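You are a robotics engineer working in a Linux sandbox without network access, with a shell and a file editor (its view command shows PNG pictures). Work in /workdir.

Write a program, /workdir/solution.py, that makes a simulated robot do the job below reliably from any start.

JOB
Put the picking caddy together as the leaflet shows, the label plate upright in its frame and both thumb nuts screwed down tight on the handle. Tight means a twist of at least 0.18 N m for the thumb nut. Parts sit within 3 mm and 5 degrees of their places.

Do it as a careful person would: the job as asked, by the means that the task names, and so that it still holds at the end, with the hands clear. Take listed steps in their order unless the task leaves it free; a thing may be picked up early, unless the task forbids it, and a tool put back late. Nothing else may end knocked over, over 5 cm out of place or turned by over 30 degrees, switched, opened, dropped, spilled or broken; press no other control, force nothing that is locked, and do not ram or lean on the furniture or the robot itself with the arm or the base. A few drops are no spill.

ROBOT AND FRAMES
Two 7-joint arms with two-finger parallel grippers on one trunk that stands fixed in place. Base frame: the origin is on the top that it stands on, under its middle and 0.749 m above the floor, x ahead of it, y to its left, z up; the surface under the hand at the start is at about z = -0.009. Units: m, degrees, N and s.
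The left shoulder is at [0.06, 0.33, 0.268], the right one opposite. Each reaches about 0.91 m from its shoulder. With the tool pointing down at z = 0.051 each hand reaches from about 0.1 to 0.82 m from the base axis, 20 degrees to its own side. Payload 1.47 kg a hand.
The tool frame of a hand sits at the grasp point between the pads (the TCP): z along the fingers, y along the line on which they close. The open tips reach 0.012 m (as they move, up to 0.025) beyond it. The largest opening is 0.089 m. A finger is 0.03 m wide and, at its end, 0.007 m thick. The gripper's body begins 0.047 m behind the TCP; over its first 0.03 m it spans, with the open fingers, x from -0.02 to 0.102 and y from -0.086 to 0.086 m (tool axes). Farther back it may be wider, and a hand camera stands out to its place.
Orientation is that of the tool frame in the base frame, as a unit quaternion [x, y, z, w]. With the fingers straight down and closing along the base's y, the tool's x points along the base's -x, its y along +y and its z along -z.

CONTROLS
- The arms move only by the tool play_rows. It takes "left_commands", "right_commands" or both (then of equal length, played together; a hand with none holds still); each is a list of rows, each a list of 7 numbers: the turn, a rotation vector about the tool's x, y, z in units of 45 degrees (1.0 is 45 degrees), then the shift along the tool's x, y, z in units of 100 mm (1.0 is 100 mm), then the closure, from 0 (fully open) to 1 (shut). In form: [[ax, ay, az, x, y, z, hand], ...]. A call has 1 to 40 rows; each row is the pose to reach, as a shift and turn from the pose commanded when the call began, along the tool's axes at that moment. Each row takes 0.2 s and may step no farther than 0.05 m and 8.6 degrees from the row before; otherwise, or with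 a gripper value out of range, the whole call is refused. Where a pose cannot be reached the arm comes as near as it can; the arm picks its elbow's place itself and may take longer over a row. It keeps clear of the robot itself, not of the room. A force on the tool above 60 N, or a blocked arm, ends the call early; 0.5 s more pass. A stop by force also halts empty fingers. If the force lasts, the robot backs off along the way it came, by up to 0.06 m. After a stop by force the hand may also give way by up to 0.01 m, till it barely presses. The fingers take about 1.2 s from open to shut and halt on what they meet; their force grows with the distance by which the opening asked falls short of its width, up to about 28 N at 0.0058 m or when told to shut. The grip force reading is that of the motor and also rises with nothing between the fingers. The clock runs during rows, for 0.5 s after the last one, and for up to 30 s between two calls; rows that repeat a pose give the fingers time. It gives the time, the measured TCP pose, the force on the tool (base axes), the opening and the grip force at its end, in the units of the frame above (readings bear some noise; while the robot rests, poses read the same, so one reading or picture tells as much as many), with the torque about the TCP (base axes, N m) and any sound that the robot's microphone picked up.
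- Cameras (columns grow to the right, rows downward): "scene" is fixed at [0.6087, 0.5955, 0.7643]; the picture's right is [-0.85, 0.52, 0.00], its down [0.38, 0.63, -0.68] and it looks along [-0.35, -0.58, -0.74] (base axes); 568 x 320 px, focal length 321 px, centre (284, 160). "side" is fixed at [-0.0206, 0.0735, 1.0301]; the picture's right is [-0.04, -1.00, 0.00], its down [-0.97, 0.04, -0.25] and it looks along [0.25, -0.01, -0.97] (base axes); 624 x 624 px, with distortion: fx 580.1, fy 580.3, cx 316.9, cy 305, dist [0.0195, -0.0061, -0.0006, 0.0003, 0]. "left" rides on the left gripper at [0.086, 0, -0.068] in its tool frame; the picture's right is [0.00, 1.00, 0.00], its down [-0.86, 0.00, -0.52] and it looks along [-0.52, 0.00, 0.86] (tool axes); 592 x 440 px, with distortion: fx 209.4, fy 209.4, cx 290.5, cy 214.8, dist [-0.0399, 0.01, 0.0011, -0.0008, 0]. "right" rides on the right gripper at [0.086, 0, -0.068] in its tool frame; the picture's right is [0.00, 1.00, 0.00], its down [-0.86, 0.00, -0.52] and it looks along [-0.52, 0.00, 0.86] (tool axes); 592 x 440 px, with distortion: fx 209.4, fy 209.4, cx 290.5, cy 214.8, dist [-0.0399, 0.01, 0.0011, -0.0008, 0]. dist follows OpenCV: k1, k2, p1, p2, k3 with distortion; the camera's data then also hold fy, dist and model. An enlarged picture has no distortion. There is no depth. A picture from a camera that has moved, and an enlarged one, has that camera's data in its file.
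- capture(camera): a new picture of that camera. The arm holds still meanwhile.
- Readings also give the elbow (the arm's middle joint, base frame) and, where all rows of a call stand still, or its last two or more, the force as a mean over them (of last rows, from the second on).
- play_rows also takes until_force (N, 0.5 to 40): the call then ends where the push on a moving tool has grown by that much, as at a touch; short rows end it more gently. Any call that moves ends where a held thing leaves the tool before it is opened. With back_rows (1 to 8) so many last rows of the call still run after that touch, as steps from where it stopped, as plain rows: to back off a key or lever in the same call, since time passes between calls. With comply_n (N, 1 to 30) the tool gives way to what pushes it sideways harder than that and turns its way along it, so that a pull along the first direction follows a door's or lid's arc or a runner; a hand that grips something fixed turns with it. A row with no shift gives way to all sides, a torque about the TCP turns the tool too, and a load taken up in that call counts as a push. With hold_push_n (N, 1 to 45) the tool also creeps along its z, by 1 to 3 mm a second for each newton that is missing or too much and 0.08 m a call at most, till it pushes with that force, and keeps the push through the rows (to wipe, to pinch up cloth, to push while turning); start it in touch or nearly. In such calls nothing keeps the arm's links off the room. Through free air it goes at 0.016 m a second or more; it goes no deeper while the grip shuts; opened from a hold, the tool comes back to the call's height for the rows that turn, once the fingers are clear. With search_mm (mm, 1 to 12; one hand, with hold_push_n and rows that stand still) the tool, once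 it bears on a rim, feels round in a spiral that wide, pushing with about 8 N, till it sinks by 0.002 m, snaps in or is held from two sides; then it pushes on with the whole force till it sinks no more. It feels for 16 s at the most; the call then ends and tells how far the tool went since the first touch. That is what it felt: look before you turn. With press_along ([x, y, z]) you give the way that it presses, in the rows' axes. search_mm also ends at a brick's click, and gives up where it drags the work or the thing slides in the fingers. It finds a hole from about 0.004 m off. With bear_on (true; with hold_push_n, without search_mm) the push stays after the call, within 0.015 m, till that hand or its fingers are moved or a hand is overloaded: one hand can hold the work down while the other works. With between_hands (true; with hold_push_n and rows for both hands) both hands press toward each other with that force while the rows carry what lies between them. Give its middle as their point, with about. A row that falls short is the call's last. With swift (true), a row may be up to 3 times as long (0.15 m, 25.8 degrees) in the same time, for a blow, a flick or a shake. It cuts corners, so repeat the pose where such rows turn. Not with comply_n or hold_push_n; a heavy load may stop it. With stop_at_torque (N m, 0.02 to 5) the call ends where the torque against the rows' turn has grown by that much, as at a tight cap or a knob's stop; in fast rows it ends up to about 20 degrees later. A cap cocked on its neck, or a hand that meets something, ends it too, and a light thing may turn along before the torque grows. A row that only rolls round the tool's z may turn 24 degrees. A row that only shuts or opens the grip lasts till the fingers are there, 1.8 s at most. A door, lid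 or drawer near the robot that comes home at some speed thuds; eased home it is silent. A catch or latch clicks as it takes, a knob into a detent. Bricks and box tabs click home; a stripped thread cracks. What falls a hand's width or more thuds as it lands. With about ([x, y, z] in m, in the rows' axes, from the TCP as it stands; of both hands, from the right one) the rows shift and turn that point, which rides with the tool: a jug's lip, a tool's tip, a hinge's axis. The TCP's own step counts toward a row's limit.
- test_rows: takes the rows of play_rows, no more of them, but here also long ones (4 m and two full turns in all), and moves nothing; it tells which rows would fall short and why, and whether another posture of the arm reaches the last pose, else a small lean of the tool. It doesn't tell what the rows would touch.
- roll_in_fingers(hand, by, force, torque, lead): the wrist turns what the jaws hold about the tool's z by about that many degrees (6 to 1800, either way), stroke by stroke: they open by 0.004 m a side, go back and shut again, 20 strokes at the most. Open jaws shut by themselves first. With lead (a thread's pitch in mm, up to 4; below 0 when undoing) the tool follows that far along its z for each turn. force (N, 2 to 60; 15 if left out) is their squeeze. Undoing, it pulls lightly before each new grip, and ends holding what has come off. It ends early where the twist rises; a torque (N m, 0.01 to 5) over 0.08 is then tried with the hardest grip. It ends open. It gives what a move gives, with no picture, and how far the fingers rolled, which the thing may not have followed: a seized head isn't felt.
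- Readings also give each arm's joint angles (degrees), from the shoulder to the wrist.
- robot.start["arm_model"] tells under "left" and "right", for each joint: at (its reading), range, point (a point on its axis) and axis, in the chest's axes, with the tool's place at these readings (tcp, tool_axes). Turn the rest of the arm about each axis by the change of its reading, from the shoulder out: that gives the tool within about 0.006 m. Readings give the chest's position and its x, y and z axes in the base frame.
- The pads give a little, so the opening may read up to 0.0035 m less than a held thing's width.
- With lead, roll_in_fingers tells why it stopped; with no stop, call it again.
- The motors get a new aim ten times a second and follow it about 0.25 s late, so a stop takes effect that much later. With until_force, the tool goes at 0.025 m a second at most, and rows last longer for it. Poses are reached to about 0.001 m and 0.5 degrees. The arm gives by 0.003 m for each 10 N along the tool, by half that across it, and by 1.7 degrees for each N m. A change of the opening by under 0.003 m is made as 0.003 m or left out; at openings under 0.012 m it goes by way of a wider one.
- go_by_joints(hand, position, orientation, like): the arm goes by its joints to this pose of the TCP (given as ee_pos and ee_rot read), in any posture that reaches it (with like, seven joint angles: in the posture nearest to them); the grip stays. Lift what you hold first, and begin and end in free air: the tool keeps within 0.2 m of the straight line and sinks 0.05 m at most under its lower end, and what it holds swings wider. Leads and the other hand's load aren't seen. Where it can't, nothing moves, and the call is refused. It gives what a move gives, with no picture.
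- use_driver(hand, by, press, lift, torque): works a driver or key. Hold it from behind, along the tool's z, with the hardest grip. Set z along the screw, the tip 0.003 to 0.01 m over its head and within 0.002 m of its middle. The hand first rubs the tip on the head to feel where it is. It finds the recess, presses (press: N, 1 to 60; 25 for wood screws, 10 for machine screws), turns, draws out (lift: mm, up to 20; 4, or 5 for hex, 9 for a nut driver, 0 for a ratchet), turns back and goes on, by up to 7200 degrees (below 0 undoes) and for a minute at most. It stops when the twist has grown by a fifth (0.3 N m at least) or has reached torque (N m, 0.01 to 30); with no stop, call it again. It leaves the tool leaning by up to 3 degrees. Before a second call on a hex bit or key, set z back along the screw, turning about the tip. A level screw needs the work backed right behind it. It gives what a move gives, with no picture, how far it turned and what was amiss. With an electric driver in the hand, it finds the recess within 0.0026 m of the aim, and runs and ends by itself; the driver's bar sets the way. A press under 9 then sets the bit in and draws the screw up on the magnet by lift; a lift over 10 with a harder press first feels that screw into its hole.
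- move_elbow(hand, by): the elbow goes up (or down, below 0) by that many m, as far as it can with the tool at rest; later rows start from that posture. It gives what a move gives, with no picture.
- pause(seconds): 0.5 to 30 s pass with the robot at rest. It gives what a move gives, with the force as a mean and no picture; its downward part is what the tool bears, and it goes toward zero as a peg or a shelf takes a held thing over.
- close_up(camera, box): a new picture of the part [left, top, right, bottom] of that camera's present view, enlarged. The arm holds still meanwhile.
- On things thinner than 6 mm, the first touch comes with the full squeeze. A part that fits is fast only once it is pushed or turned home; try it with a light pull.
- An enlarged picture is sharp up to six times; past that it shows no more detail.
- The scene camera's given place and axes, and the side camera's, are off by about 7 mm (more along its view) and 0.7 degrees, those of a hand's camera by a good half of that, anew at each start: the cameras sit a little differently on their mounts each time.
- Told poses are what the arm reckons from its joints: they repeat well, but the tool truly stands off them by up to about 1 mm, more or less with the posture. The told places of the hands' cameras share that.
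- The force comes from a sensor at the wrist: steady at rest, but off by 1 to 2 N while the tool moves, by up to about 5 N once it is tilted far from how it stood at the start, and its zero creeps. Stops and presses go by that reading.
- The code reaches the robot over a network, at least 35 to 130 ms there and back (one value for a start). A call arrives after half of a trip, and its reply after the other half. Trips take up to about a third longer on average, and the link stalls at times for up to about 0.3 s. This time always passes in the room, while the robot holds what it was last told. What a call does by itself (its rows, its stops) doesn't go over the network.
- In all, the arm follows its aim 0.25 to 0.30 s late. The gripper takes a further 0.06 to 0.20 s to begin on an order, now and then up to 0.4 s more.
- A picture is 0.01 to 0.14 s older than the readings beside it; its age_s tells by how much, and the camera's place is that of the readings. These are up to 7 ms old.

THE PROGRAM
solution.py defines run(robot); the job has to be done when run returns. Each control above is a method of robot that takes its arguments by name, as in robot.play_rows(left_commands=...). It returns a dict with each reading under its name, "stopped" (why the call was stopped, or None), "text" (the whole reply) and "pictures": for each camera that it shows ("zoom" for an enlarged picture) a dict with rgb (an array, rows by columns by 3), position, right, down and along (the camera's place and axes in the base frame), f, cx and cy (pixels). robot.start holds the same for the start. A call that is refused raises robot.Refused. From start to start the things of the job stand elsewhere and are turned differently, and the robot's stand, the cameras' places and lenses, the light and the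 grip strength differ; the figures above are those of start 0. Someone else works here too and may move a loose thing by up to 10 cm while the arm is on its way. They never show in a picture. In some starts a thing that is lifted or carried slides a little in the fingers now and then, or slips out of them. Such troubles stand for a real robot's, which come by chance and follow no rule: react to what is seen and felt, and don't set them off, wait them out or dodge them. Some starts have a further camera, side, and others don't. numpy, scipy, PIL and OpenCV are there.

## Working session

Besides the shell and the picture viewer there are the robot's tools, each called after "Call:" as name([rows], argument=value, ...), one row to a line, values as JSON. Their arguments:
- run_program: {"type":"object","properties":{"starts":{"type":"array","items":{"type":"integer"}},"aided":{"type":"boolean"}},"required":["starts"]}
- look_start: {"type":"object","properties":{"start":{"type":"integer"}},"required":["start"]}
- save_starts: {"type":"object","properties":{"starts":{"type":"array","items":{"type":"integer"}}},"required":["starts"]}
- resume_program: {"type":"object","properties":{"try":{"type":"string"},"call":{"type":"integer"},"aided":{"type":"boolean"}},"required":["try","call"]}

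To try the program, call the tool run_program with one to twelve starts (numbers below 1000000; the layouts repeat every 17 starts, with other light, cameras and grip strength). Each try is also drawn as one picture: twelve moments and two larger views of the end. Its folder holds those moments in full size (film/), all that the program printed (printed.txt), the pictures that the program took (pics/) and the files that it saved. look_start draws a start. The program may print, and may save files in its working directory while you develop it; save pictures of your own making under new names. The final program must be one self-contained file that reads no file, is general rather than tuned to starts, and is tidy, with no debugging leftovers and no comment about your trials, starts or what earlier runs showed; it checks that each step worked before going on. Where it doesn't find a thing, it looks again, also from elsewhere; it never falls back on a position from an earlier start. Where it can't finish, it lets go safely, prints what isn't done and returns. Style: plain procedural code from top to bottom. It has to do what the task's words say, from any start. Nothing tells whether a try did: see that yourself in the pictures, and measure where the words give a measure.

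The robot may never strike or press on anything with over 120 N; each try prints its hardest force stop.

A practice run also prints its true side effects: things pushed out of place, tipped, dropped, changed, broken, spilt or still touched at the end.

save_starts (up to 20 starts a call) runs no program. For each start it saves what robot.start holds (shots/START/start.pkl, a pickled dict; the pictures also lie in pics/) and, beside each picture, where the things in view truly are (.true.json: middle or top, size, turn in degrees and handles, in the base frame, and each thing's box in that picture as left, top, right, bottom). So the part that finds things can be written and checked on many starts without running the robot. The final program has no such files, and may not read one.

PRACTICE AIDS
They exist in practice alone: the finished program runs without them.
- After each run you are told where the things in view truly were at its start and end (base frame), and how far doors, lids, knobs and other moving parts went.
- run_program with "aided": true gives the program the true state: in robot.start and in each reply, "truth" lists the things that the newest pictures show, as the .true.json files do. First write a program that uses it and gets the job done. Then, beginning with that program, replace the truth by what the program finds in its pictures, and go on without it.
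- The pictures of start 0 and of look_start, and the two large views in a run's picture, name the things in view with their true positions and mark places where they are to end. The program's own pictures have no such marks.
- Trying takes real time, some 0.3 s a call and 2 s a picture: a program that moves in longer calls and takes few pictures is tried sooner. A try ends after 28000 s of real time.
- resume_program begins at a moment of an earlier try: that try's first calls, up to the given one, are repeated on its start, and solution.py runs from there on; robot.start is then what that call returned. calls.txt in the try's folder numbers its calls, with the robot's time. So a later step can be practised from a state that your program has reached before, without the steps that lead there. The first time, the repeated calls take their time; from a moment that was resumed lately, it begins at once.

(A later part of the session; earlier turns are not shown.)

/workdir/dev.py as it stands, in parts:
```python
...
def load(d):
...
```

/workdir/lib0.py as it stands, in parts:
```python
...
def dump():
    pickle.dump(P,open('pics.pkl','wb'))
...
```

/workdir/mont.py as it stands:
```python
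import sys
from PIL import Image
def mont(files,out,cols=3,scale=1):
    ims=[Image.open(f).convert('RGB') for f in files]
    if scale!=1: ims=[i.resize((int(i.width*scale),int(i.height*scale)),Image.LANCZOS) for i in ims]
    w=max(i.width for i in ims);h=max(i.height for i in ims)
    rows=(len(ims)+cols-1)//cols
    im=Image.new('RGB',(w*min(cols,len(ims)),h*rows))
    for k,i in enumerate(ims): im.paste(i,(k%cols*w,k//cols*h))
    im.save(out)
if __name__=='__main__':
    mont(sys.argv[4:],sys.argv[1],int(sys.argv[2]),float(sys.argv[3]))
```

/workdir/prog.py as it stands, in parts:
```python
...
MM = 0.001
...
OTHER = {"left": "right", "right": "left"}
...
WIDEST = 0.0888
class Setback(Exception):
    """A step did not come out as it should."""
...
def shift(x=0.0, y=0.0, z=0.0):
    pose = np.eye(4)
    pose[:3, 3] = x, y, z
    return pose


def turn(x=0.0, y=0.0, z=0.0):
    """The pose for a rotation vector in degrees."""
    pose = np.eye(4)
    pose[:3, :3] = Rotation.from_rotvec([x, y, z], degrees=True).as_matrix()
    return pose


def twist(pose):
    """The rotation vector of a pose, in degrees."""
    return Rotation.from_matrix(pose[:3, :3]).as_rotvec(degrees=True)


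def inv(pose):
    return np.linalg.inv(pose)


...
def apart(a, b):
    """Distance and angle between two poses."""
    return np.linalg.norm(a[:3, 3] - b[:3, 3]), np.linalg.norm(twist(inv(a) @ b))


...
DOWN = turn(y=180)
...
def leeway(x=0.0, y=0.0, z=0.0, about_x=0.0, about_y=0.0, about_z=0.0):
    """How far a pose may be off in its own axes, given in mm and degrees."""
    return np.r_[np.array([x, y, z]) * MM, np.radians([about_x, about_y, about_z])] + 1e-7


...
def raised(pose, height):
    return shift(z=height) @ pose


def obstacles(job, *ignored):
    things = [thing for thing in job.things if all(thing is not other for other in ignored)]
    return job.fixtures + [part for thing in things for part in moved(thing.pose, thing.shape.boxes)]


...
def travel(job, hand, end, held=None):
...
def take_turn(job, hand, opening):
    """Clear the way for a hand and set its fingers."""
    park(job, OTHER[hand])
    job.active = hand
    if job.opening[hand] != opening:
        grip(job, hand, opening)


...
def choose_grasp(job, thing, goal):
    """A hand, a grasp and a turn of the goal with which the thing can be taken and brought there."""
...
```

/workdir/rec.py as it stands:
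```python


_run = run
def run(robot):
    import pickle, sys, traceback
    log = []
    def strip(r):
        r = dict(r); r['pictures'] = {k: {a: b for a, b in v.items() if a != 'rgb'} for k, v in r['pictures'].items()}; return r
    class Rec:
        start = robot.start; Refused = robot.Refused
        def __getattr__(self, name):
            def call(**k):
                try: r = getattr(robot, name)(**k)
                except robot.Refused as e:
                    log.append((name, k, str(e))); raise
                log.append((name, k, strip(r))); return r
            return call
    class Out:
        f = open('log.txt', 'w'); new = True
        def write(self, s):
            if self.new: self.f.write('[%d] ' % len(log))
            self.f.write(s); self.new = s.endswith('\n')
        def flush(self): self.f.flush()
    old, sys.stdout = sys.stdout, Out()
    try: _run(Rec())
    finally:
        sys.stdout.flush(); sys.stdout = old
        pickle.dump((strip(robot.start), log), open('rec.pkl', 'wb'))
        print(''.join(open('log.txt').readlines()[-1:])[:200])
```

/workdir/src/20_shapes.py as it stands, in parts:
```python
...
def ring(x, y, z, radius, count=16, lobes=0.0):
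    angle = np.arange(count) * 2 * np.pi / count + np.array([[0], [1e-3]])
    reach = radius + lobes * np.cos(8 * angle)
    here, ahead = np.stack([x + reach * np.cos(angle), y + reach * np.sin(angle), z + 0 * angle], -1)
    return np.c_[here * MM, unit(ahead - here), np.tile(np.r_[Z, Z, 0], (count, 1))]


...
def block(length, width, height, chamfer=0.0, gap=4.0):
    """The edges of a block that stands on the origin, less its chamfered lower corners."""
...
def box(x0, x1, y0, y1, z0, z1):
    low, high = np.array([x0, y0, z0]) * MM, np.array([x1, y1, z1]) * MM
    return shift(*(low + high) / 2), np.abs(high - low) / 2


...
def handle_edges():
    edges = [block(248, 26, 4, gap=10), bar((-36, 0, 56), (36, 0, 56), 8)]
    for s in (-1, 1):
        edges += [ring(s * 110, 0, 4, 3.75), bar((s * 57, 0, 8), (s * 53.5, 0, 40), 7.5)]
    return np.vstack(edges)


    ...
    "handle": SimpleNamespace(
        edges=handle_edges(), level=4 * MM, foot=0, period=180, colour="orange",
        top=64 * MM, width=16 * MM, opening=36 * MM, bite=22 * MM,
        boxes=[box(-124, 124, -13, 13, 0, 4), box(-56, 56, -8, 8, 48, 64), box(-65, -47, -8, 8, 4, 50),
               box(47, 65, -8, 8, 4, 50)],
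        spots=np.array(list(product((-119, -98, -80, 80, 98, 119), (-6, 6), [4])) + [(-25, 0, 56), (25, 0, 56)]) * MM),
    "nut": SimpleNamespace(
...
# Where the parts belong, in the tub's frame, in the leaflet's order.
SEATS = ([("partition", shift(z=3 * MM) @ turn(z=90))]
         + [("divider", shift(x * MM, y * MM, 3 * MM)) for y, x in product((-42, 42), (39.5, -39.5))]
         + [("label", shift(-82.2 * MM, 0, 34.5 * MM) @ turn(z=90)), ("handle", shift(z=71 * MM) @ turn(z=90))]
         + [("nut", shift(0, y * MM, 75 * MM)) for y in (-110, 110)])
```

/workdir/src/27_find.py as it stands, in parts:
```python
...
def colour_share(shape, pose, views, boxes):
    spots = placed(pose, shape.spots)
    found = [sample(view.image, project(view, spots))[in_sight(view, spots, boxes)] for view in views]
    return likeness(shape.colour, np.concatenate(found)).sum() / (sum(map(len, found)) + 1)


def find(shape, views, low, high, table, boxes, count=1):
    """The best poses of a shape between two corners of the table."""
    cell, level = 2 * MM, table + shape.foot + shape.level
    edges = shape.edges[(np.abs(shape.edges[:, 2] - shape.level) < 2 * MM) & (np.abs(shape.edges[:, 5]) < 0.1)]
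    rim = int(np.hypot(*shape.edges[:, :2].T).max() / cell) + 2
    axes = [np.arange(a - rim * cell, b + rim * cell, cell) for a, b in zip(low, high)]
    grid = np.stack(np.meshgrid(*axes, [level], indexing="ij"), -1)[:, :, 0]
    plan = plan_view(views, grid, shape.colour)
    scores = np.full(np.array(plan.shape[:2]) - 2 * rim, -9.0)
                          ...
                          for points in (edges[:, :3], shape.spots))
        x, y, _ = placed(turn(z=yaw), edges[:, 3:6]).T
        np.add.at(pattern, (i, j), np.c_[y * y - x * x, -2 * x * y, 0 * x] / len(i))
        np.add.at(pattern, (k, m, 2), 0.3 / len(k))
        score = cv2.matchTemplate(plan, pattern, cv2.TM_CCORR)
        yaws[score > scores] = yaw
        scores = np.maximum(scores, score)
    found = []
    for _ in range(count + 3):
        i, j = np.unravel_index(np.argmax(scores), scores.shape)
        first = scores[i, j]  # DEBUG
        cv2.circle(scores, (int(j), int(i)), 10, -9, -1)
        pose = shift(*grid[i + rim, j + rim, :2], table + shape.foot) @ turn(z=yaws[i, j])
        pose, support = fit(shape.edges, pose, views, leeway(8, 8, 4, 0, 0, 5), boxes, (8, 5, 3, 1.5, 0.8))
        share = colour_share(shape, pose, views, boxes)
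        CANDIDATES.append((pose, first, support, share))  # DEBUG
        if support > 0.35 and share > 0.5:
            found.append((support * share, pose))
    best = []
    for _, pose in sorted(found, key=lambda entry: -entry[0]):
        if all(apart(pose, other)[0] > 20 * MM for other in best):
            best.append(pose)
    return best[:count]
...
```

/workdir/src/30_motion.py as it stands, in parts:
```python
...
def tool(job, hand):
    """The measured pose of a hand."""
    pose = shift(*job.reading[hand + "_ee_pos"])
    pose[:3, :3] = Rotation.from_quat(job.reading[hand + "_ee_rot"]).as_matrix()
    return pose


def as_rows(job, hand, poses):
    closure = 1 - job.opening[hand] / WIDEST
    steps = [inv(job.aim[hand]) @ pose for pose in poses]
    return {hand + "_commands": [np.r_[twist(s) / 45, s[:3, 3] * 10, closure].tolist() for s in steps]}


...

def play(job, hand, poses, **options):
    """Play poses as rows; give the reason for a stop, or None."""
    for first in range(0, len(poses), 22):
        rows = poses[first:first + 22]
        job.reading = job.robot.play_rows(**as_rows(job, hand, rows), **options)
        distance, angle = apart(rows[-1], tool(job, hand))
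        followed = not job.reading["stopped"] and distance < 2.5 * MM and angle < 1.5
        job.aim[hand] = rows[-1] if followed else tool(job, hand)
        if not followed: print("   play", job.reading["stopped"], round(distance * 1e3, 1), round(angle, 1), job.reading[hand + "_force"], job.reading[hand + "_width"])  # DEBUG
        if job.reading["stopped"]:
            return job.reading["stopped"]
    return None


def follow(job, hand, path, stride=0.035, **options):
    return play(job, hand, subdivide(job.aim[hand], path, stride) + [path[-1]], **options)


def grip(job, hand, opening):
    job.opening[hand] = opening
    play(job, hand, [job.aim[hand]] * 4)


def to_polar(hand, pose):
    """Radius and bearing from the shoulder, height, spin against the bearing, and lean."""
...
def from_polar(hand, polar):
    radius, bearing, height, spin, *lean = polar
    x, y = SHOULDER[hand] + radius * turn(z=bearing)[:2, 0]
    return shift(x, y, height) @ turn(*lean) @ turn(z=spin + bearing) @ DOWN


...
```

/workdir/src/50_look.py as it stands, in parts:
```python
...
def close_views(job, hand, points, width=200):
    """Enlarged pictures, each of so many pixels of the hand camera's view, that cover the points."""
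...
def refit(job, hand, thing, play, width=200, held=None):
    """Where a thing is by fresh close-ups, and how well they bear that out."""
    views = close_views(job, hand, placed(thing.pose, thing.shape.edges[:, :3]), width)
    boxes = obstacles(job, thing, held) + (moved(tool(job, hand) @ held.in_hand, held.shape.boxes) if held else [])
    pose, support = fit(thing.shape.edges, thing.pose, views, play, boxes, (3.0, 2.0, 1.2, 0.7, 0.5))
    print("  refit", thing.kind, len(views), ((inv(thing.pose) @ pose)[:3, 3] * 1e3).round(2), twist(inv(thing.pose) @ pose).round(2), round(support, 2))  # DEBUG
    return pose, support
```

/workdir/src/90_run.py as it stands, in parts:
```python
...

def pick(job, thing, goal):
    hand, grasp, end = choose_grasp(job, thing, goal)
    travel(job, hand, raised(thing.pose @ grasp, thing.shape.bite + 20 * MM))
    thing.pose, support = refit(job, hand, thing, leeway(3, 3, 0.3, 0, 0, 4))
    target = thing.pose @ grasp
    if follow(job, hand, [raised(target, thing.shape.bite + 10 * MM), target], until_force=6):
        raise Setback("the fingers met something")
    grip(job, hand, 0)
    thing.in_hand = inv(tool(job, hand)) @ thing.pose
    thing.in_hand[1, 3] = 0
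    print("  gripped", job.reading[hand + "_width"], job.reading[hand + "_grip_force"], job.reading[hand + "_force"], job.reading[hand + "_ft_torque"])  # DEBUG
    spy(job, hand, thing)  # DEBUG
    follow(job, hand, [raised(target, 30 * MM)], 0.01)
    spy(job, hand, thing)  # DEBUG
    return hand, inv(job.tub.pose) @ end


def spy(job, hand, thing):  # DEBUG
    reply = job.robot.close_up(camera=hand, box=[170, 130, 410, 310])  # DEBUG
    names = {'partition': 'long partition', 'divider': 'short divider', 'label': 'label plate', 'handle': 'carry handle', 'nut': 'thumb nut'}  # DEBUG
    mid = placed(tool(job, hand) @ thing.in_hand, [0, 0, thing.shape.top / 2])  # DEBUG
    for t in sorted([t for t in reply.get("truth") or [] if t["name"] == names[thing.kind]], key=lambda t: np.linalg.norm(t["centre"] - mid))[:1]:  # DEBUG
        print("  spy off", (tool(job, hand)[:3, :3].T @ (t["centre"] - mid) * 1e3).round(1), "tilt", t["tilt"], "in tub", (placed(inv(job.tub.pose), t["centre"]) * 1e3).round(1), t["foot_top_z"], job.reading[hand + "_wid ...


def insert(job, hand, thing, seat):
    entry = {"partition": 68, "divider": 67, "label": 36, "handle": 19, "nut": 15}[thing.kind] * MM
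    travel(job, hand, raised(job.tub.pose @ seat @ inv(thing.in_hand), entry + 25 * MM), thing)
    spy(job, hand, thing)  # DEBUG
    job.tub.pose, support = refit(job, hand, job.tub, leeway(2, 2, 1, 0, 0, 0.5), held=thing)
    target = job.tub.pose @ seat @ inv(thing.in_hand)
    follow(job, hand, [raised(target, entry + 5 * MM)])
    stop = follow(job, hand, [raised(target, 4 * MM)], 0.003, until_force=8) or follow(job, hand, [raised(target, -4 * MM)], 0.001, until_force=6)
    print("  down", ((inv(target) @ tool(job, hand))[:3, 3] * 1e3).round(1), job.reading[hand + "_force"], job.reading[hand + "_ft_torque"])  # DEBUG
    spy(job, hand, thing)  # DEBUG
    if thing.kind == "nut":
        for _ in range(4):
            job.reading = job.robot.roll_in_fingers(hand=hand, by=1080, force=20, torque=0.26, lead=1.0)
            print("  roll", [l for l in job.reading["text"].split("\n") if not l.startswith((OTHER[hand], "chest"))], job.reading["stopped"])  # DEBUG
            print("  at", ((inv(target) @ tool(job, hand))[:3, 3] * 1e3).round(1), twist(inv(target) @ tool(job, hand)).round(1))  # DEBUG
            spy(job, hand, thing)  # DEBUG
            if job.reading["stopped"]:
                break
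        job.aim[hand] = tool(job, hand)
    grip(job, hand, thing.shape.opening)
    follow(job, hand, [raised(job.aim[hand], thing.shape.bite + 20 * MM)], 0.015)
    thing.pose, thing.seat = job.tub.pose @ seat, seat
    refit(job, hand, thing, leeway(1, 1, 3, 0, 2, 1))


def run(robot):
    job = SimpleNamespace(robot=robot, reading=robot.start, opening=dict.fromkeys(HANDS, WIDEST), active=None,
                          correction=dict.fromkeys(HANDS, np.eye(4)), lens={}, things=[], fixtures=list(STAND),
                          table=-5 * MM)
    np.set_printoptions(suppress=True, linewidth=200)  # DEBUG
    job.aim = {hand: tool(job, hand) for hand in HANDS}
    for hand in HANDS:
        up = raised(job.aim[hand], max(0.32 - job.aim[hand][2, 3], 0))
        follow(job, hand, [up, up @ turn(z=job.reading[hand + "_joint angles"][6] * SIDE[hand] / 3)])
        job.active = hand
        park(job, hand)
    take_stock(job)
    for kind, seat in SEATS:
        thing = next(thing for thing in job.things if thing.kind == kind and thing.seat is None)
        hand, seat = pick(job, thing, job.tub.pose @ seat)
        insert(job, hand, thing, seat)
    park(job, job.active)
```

View /workdir/runs/009_start2/film.png

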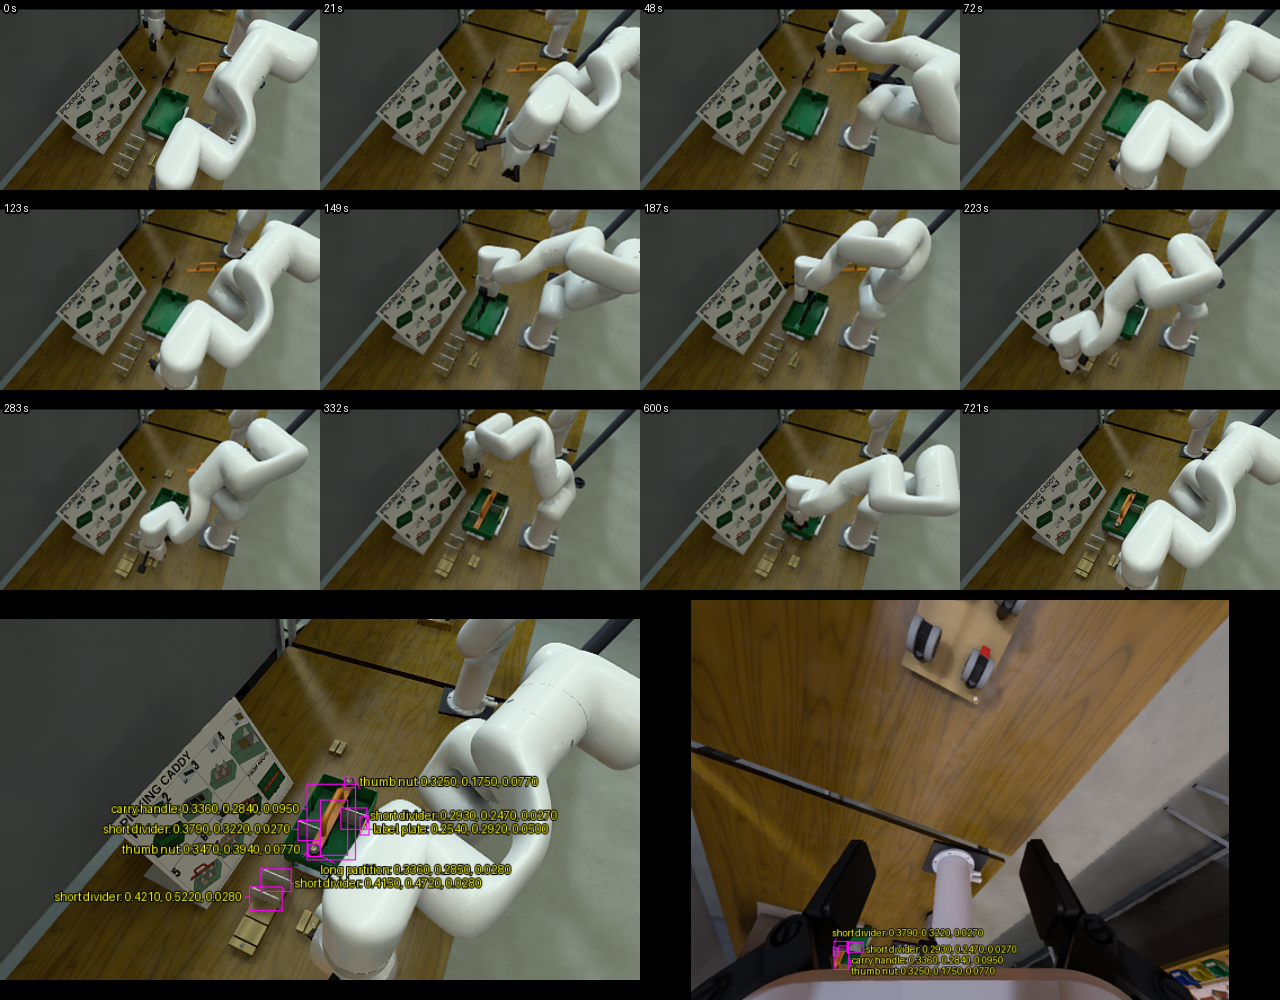

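```bash
cd /workdir && cat > pc.py <<'E'
# pc.py run cols scale call call ... : montage of the pictures taken in those calls
import sys,pickle,glob,os
from mont import mont
d='runs/'+sys.argv[1]; start,log=pickle.load(open(d+'/rec.pkl','rb'))
files=sorted((f for f in glob.glob(d+'/pics/*.png') if not os.path.basename(f).startswith('000_')),key=lambda f:int(os.path.basename(f).split('_')[0])); k=0; m={}
for n,(name,a,r) in enumerate(log):
    if isinstance(r,dict):
        for c in r['pictures']: m[n+1]=files[k]; k+=1
calls=[]
for a in sys.argv[4:]:
    lo,*hi=map(int,a.split('-')); calls+=[c for c in range(lo,(hi or [lo])[0]+1) if c in m]
print(calls); mont([m[c] for c in calls],'pics/m.png',int(sys.argv[2]),float(sys.argv[3]))
E
python3 pc.py 009_start2 4 0.8 62 105 167 170 192 213 235 238 218 224 226 227
```

```text
[62, 105, 167, 170, 192, 213, 235, 238, 218, 224, 227]
```

View /workdir/pics/m.png

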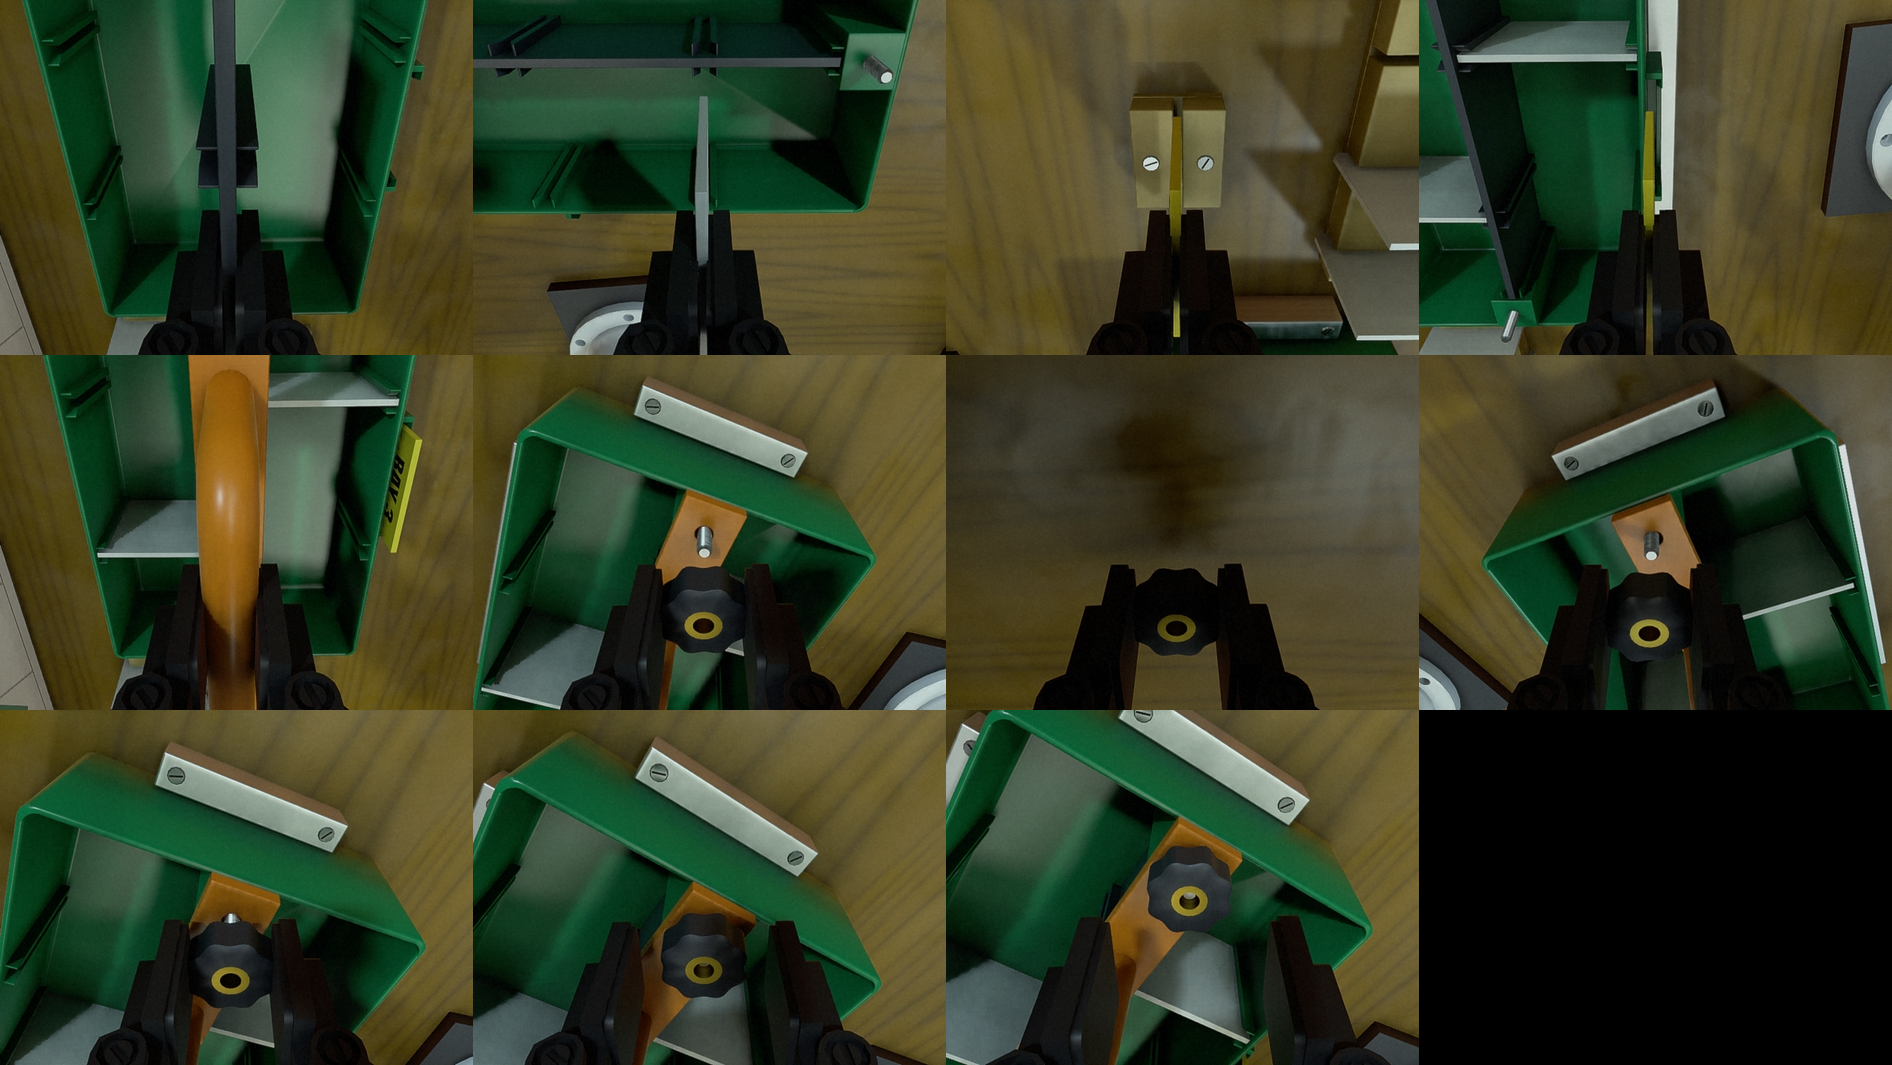

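```bash
cd /workdir && python3 - <<'E'
s=open('src/30_motion.py').read()
i=s.index('def play('); j=s.index('def follow(')
s=s[:i]+'''def play(job, hand, poses, **options):
    """Play poses as rows and keep track of the commanded pose. Gives the reason for a stop, or None."""
    for first in range(0, len(poses), 40):
        rows = poses[first:first + 40]
        job.reading = job.robot.play_rows(**as_rows(job, hand, rows), **options)
        error = inv(rows[-1]) @ tool(job, hand)
        distance, angle = apart(error, np.eye(4))
        if job.reading["stopped"] or distance > 2 * MM or angle > 1: print("   play", (job.reading["stopped"] or "")[:90], round(distance * 1e3, 1), round(angle, 1), job.reading[hand + "_force"], job.reading[hand + "_width"], [l for l in job.reading["text"].split("\\n") if "sound" in l or "heard" in l])  # DEBUG
        near = not job.reading["stopped"] and distance < 2 * MM and apart(job.aim[hand], rows[-1])[0] < 0.1
        job.aim[hand] = rows[-1] @ shift(*error[:3, 3] * (0.4 if near else 1)) @ turn(*twist(error) * (0.3 if angle < 1 else 1))
        if job.reading["stopped"]:
            return job.reading["stopped"]
    return None


'''+s[j:]
s=s.replace('range(0, len(poses), 40)','range(0, len(poses), 22)').replace('first + 40','first + 22')
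open('src/30_motion.py','w').write(s)

s=open('src/20_shapes.py').read()
s=s.replace('block(248, 26, 4, gap=10)','block(248, 26, 6, gap=10)').replace('ring(s * 110, 0, 4, 3.75)','ring(s * 110, 0, 6, 3.75)').replace('level=4 * MM','level=6 * MM').replace('-13, 13, 0, 4), box(-56','-13, 13, 0, 6), box(-56').replace('(-6, 6), [4])','(-6, 6), [6])')
s=s.replace('shift(z=3 * MM)','shift(z=4 * MM)').replace('y * MM, 3 * MM','y * MM, 4 * MM').replace('(39.5, -39.5)','(39.7, -39.7)').replace('-82.2 * MM, 0, 34.5','-83 * MM, 0, 34').replace('z=71 * MM','z=72 * MM').replace('75 * MM)) for y','78 * MM)) for y')
open('src/20_shapes.py','w').write(s)

s=open('src/27_find.py').read()
s=s.replace('boxes, count=1):','boxes, count=1, taken=()):').replace('range(count + 3)','range(count + len(taken) + 3)').replace('for other in best)','for other in best + list(taken))')
open('src/27_find.py','w').write(s)

s=open('src/50_look.py').read()
i=s.index('    print("  refit"')
s=s[:i]+'''    share = colour_share(thing.shape, pose, views, boxes) if views else 0
    print("  refit", thing.kind, len(views), ((inv(thing.pose) @ pose)[:3, 3] * 1e3).round(2), twist(inv(thing.pose) @ pose).round(2), round(support, 2), round(share, 2))  # DEBUG
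    note("refit", thing.kind, hand, len(views), thing.pose, pose, job.tub.pose, boxes)  # DEBUG
    return pose if support > 0.38 and share > 0.5 else None


NOTES = []  # DEBUG
def note(*a): NOTES.append(a)  # DEBUG


def views_over(job, hand, point):
    """Pictures of the table round a point, from above and from several sides."""
    take_turn(job, hand, WIDEST)
    radius, bearing = to_polar(hand, shift(*point) @ DOWN)[:2]
    views = []
    for outward, sideways, spin in ((0.1, -0.08, 150), (0.02, 0, 180), (0.1, 0.08, 210)):
        reach = np.clip(radius + outward, 0.28, 0.6)
        travel(job, hand, from_polar(hand, [reach, bearing + np.degrees(sideways / reach), 0.32, spin, 0, 0]) @ turn(y=15))
        views += close_views(job, hand, point + np.array(list(product((-0.1, 0, 0.1), (-0.1, 0, 0.1), [0]))), 296)
    return views


def search(job, hand, thing):
    """Find a thing that is not where it was."""
    taken = [other.pose for other in job.things if other.kind == thing.kind and other is not thing]
    point = np.r_[thing.pose[:2, 3], job.table]
    views = views_over(job, hand, point)
    print("  truth", [(t["name"], t["centre"], t["yaw"], t["tilt"]) for t in job.robot.capture(camera=hand).get("truth") or [] if thing.kind in t["name"]])  # DEBUG
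    found = find(thing.shape, views, point[:2] - 0.14, point[:2] + 0.14, job.table, obstacles(job, thing), 1, taken)
    if not found:
        raise Setback("it is nowhere to be seen")
    print("  search", ((inv(thing.pose) @ found[0])[:3, 3] * 1e3).round(1))  # DEBUG
    thing.pose = found[0]
'''
open('src/50_look.py','w').write(s)

s=open('src/90_run.py').read()
i=s.index('def pick'); j=s.index('def spy')
s=s[:i]+'''def pick(job, thing, goal):
    hand, grasp, end = choose_grasp(job, thing, goal)
    travel(job, hand, raised(thing.pose @ grasp, thing.shape.bite + 20 * MM))
    pose = refit(job, hand, thing, leeway(3, 3, 0.3, 0, 0, 4))
    if pose is None:
        raise Setback("it is not where it was")
    thing.pose, target = pose, pose @ grasp
    if follow(job, hand, [raised(target, thing.shape.bite + 10 * MM), target], until_force=6):
        raise Setback("the fingers met something")
    grip(job, hand, 0)
    thing.in_hand = inv(tool(job, hand)) @ thing.pose
    print("  gripped", job.reading[hand + "_width"], job.reading[hand + "_grip_force"], job.reading[hand + "_force"], round(thing.in_hand[1, 3] * 1e3, 1))  # DEBUG
    thing.in_hand[1, 3] = 0
    if abs(job.reading[hand + "_width"] - thing.shape.width) > 0.4 * thing.shape.width:
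        raise Setback("the fingers did not get it")
    return hand, inv(job.tub.pose) @ end


'''+s[j:]
s=s.replace('''t["foot_top_z"], job.reading[hand + "_width"])  # DEBUG
''','''t["foot_top_z"], job.reading[hand + "_width"])  # DEBUG
        note("spy", thing.kind, hand, t, tool(job, hand), thing.in_hand, job.tub.pose)  # DEBUG
''').replace('box=[170, 130, 410, 310]','box=[150, 150, 430, 360] if thing.kind in ("divider", "label") else [230, 200, 350, 290] if thing.kind == "nut" else [70, 30, 510, 360]')
s=s.replace('''print("  roll", [l for l in job.reading["text"].split("\\n") if not l.startswith((OTHER[hand], "chest"))], job.reading["stopped"])''','''print("  roll", [l for l in job.reading["text"].split("\\n") if not l.startswith((OTHER[hand], "chest", hand + "_")) or "angles" in l])''')
s=s.replace('''        hand, seat = pick(job, thing, job.tub.pose @ seat)
        insert(job, hand, thing, seat)
''','''        for _ in range(4):
            try:
                hand, seat = pick(job, thing, job.tub.pose @ seat)
                insert(job, hand, thing, seat)
                break
            except Setback as setback:
                print("SETBACK", kind, setback, tool(job, job.active)[:3, 3])
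                try:
                    grip(job, job.active, thing.shape.opening)
                    follow(job, job.active, [raised(job.aim[job.active], max(0.15 - job.aim[job.active][2, 3], 0))])
                    search(job, job.active, thing)
                except Setback as setback:
                    print("GIVE UP", kind, setback)
                    thing.seat = seat
                    break
''')
open('src/90_run.py','w').write(s)
s=open('rec.py').read()
s=s.replace("    old, sys.stdout","    global note\n    def note(*a): NOTES.append((len(log),) + a)\n    old, sys.stdout").replace("        pickle.dump((strip","        pickle.dump(NOTES, open('notes.pkl', 'wb'))\n        pickle.dump((strip")
s=s.replace("[-1:])[:200])","[-1:])[:100])")
open('rec.py','w').write(s)
E
sh build.sh
```

```text
(no output)
```

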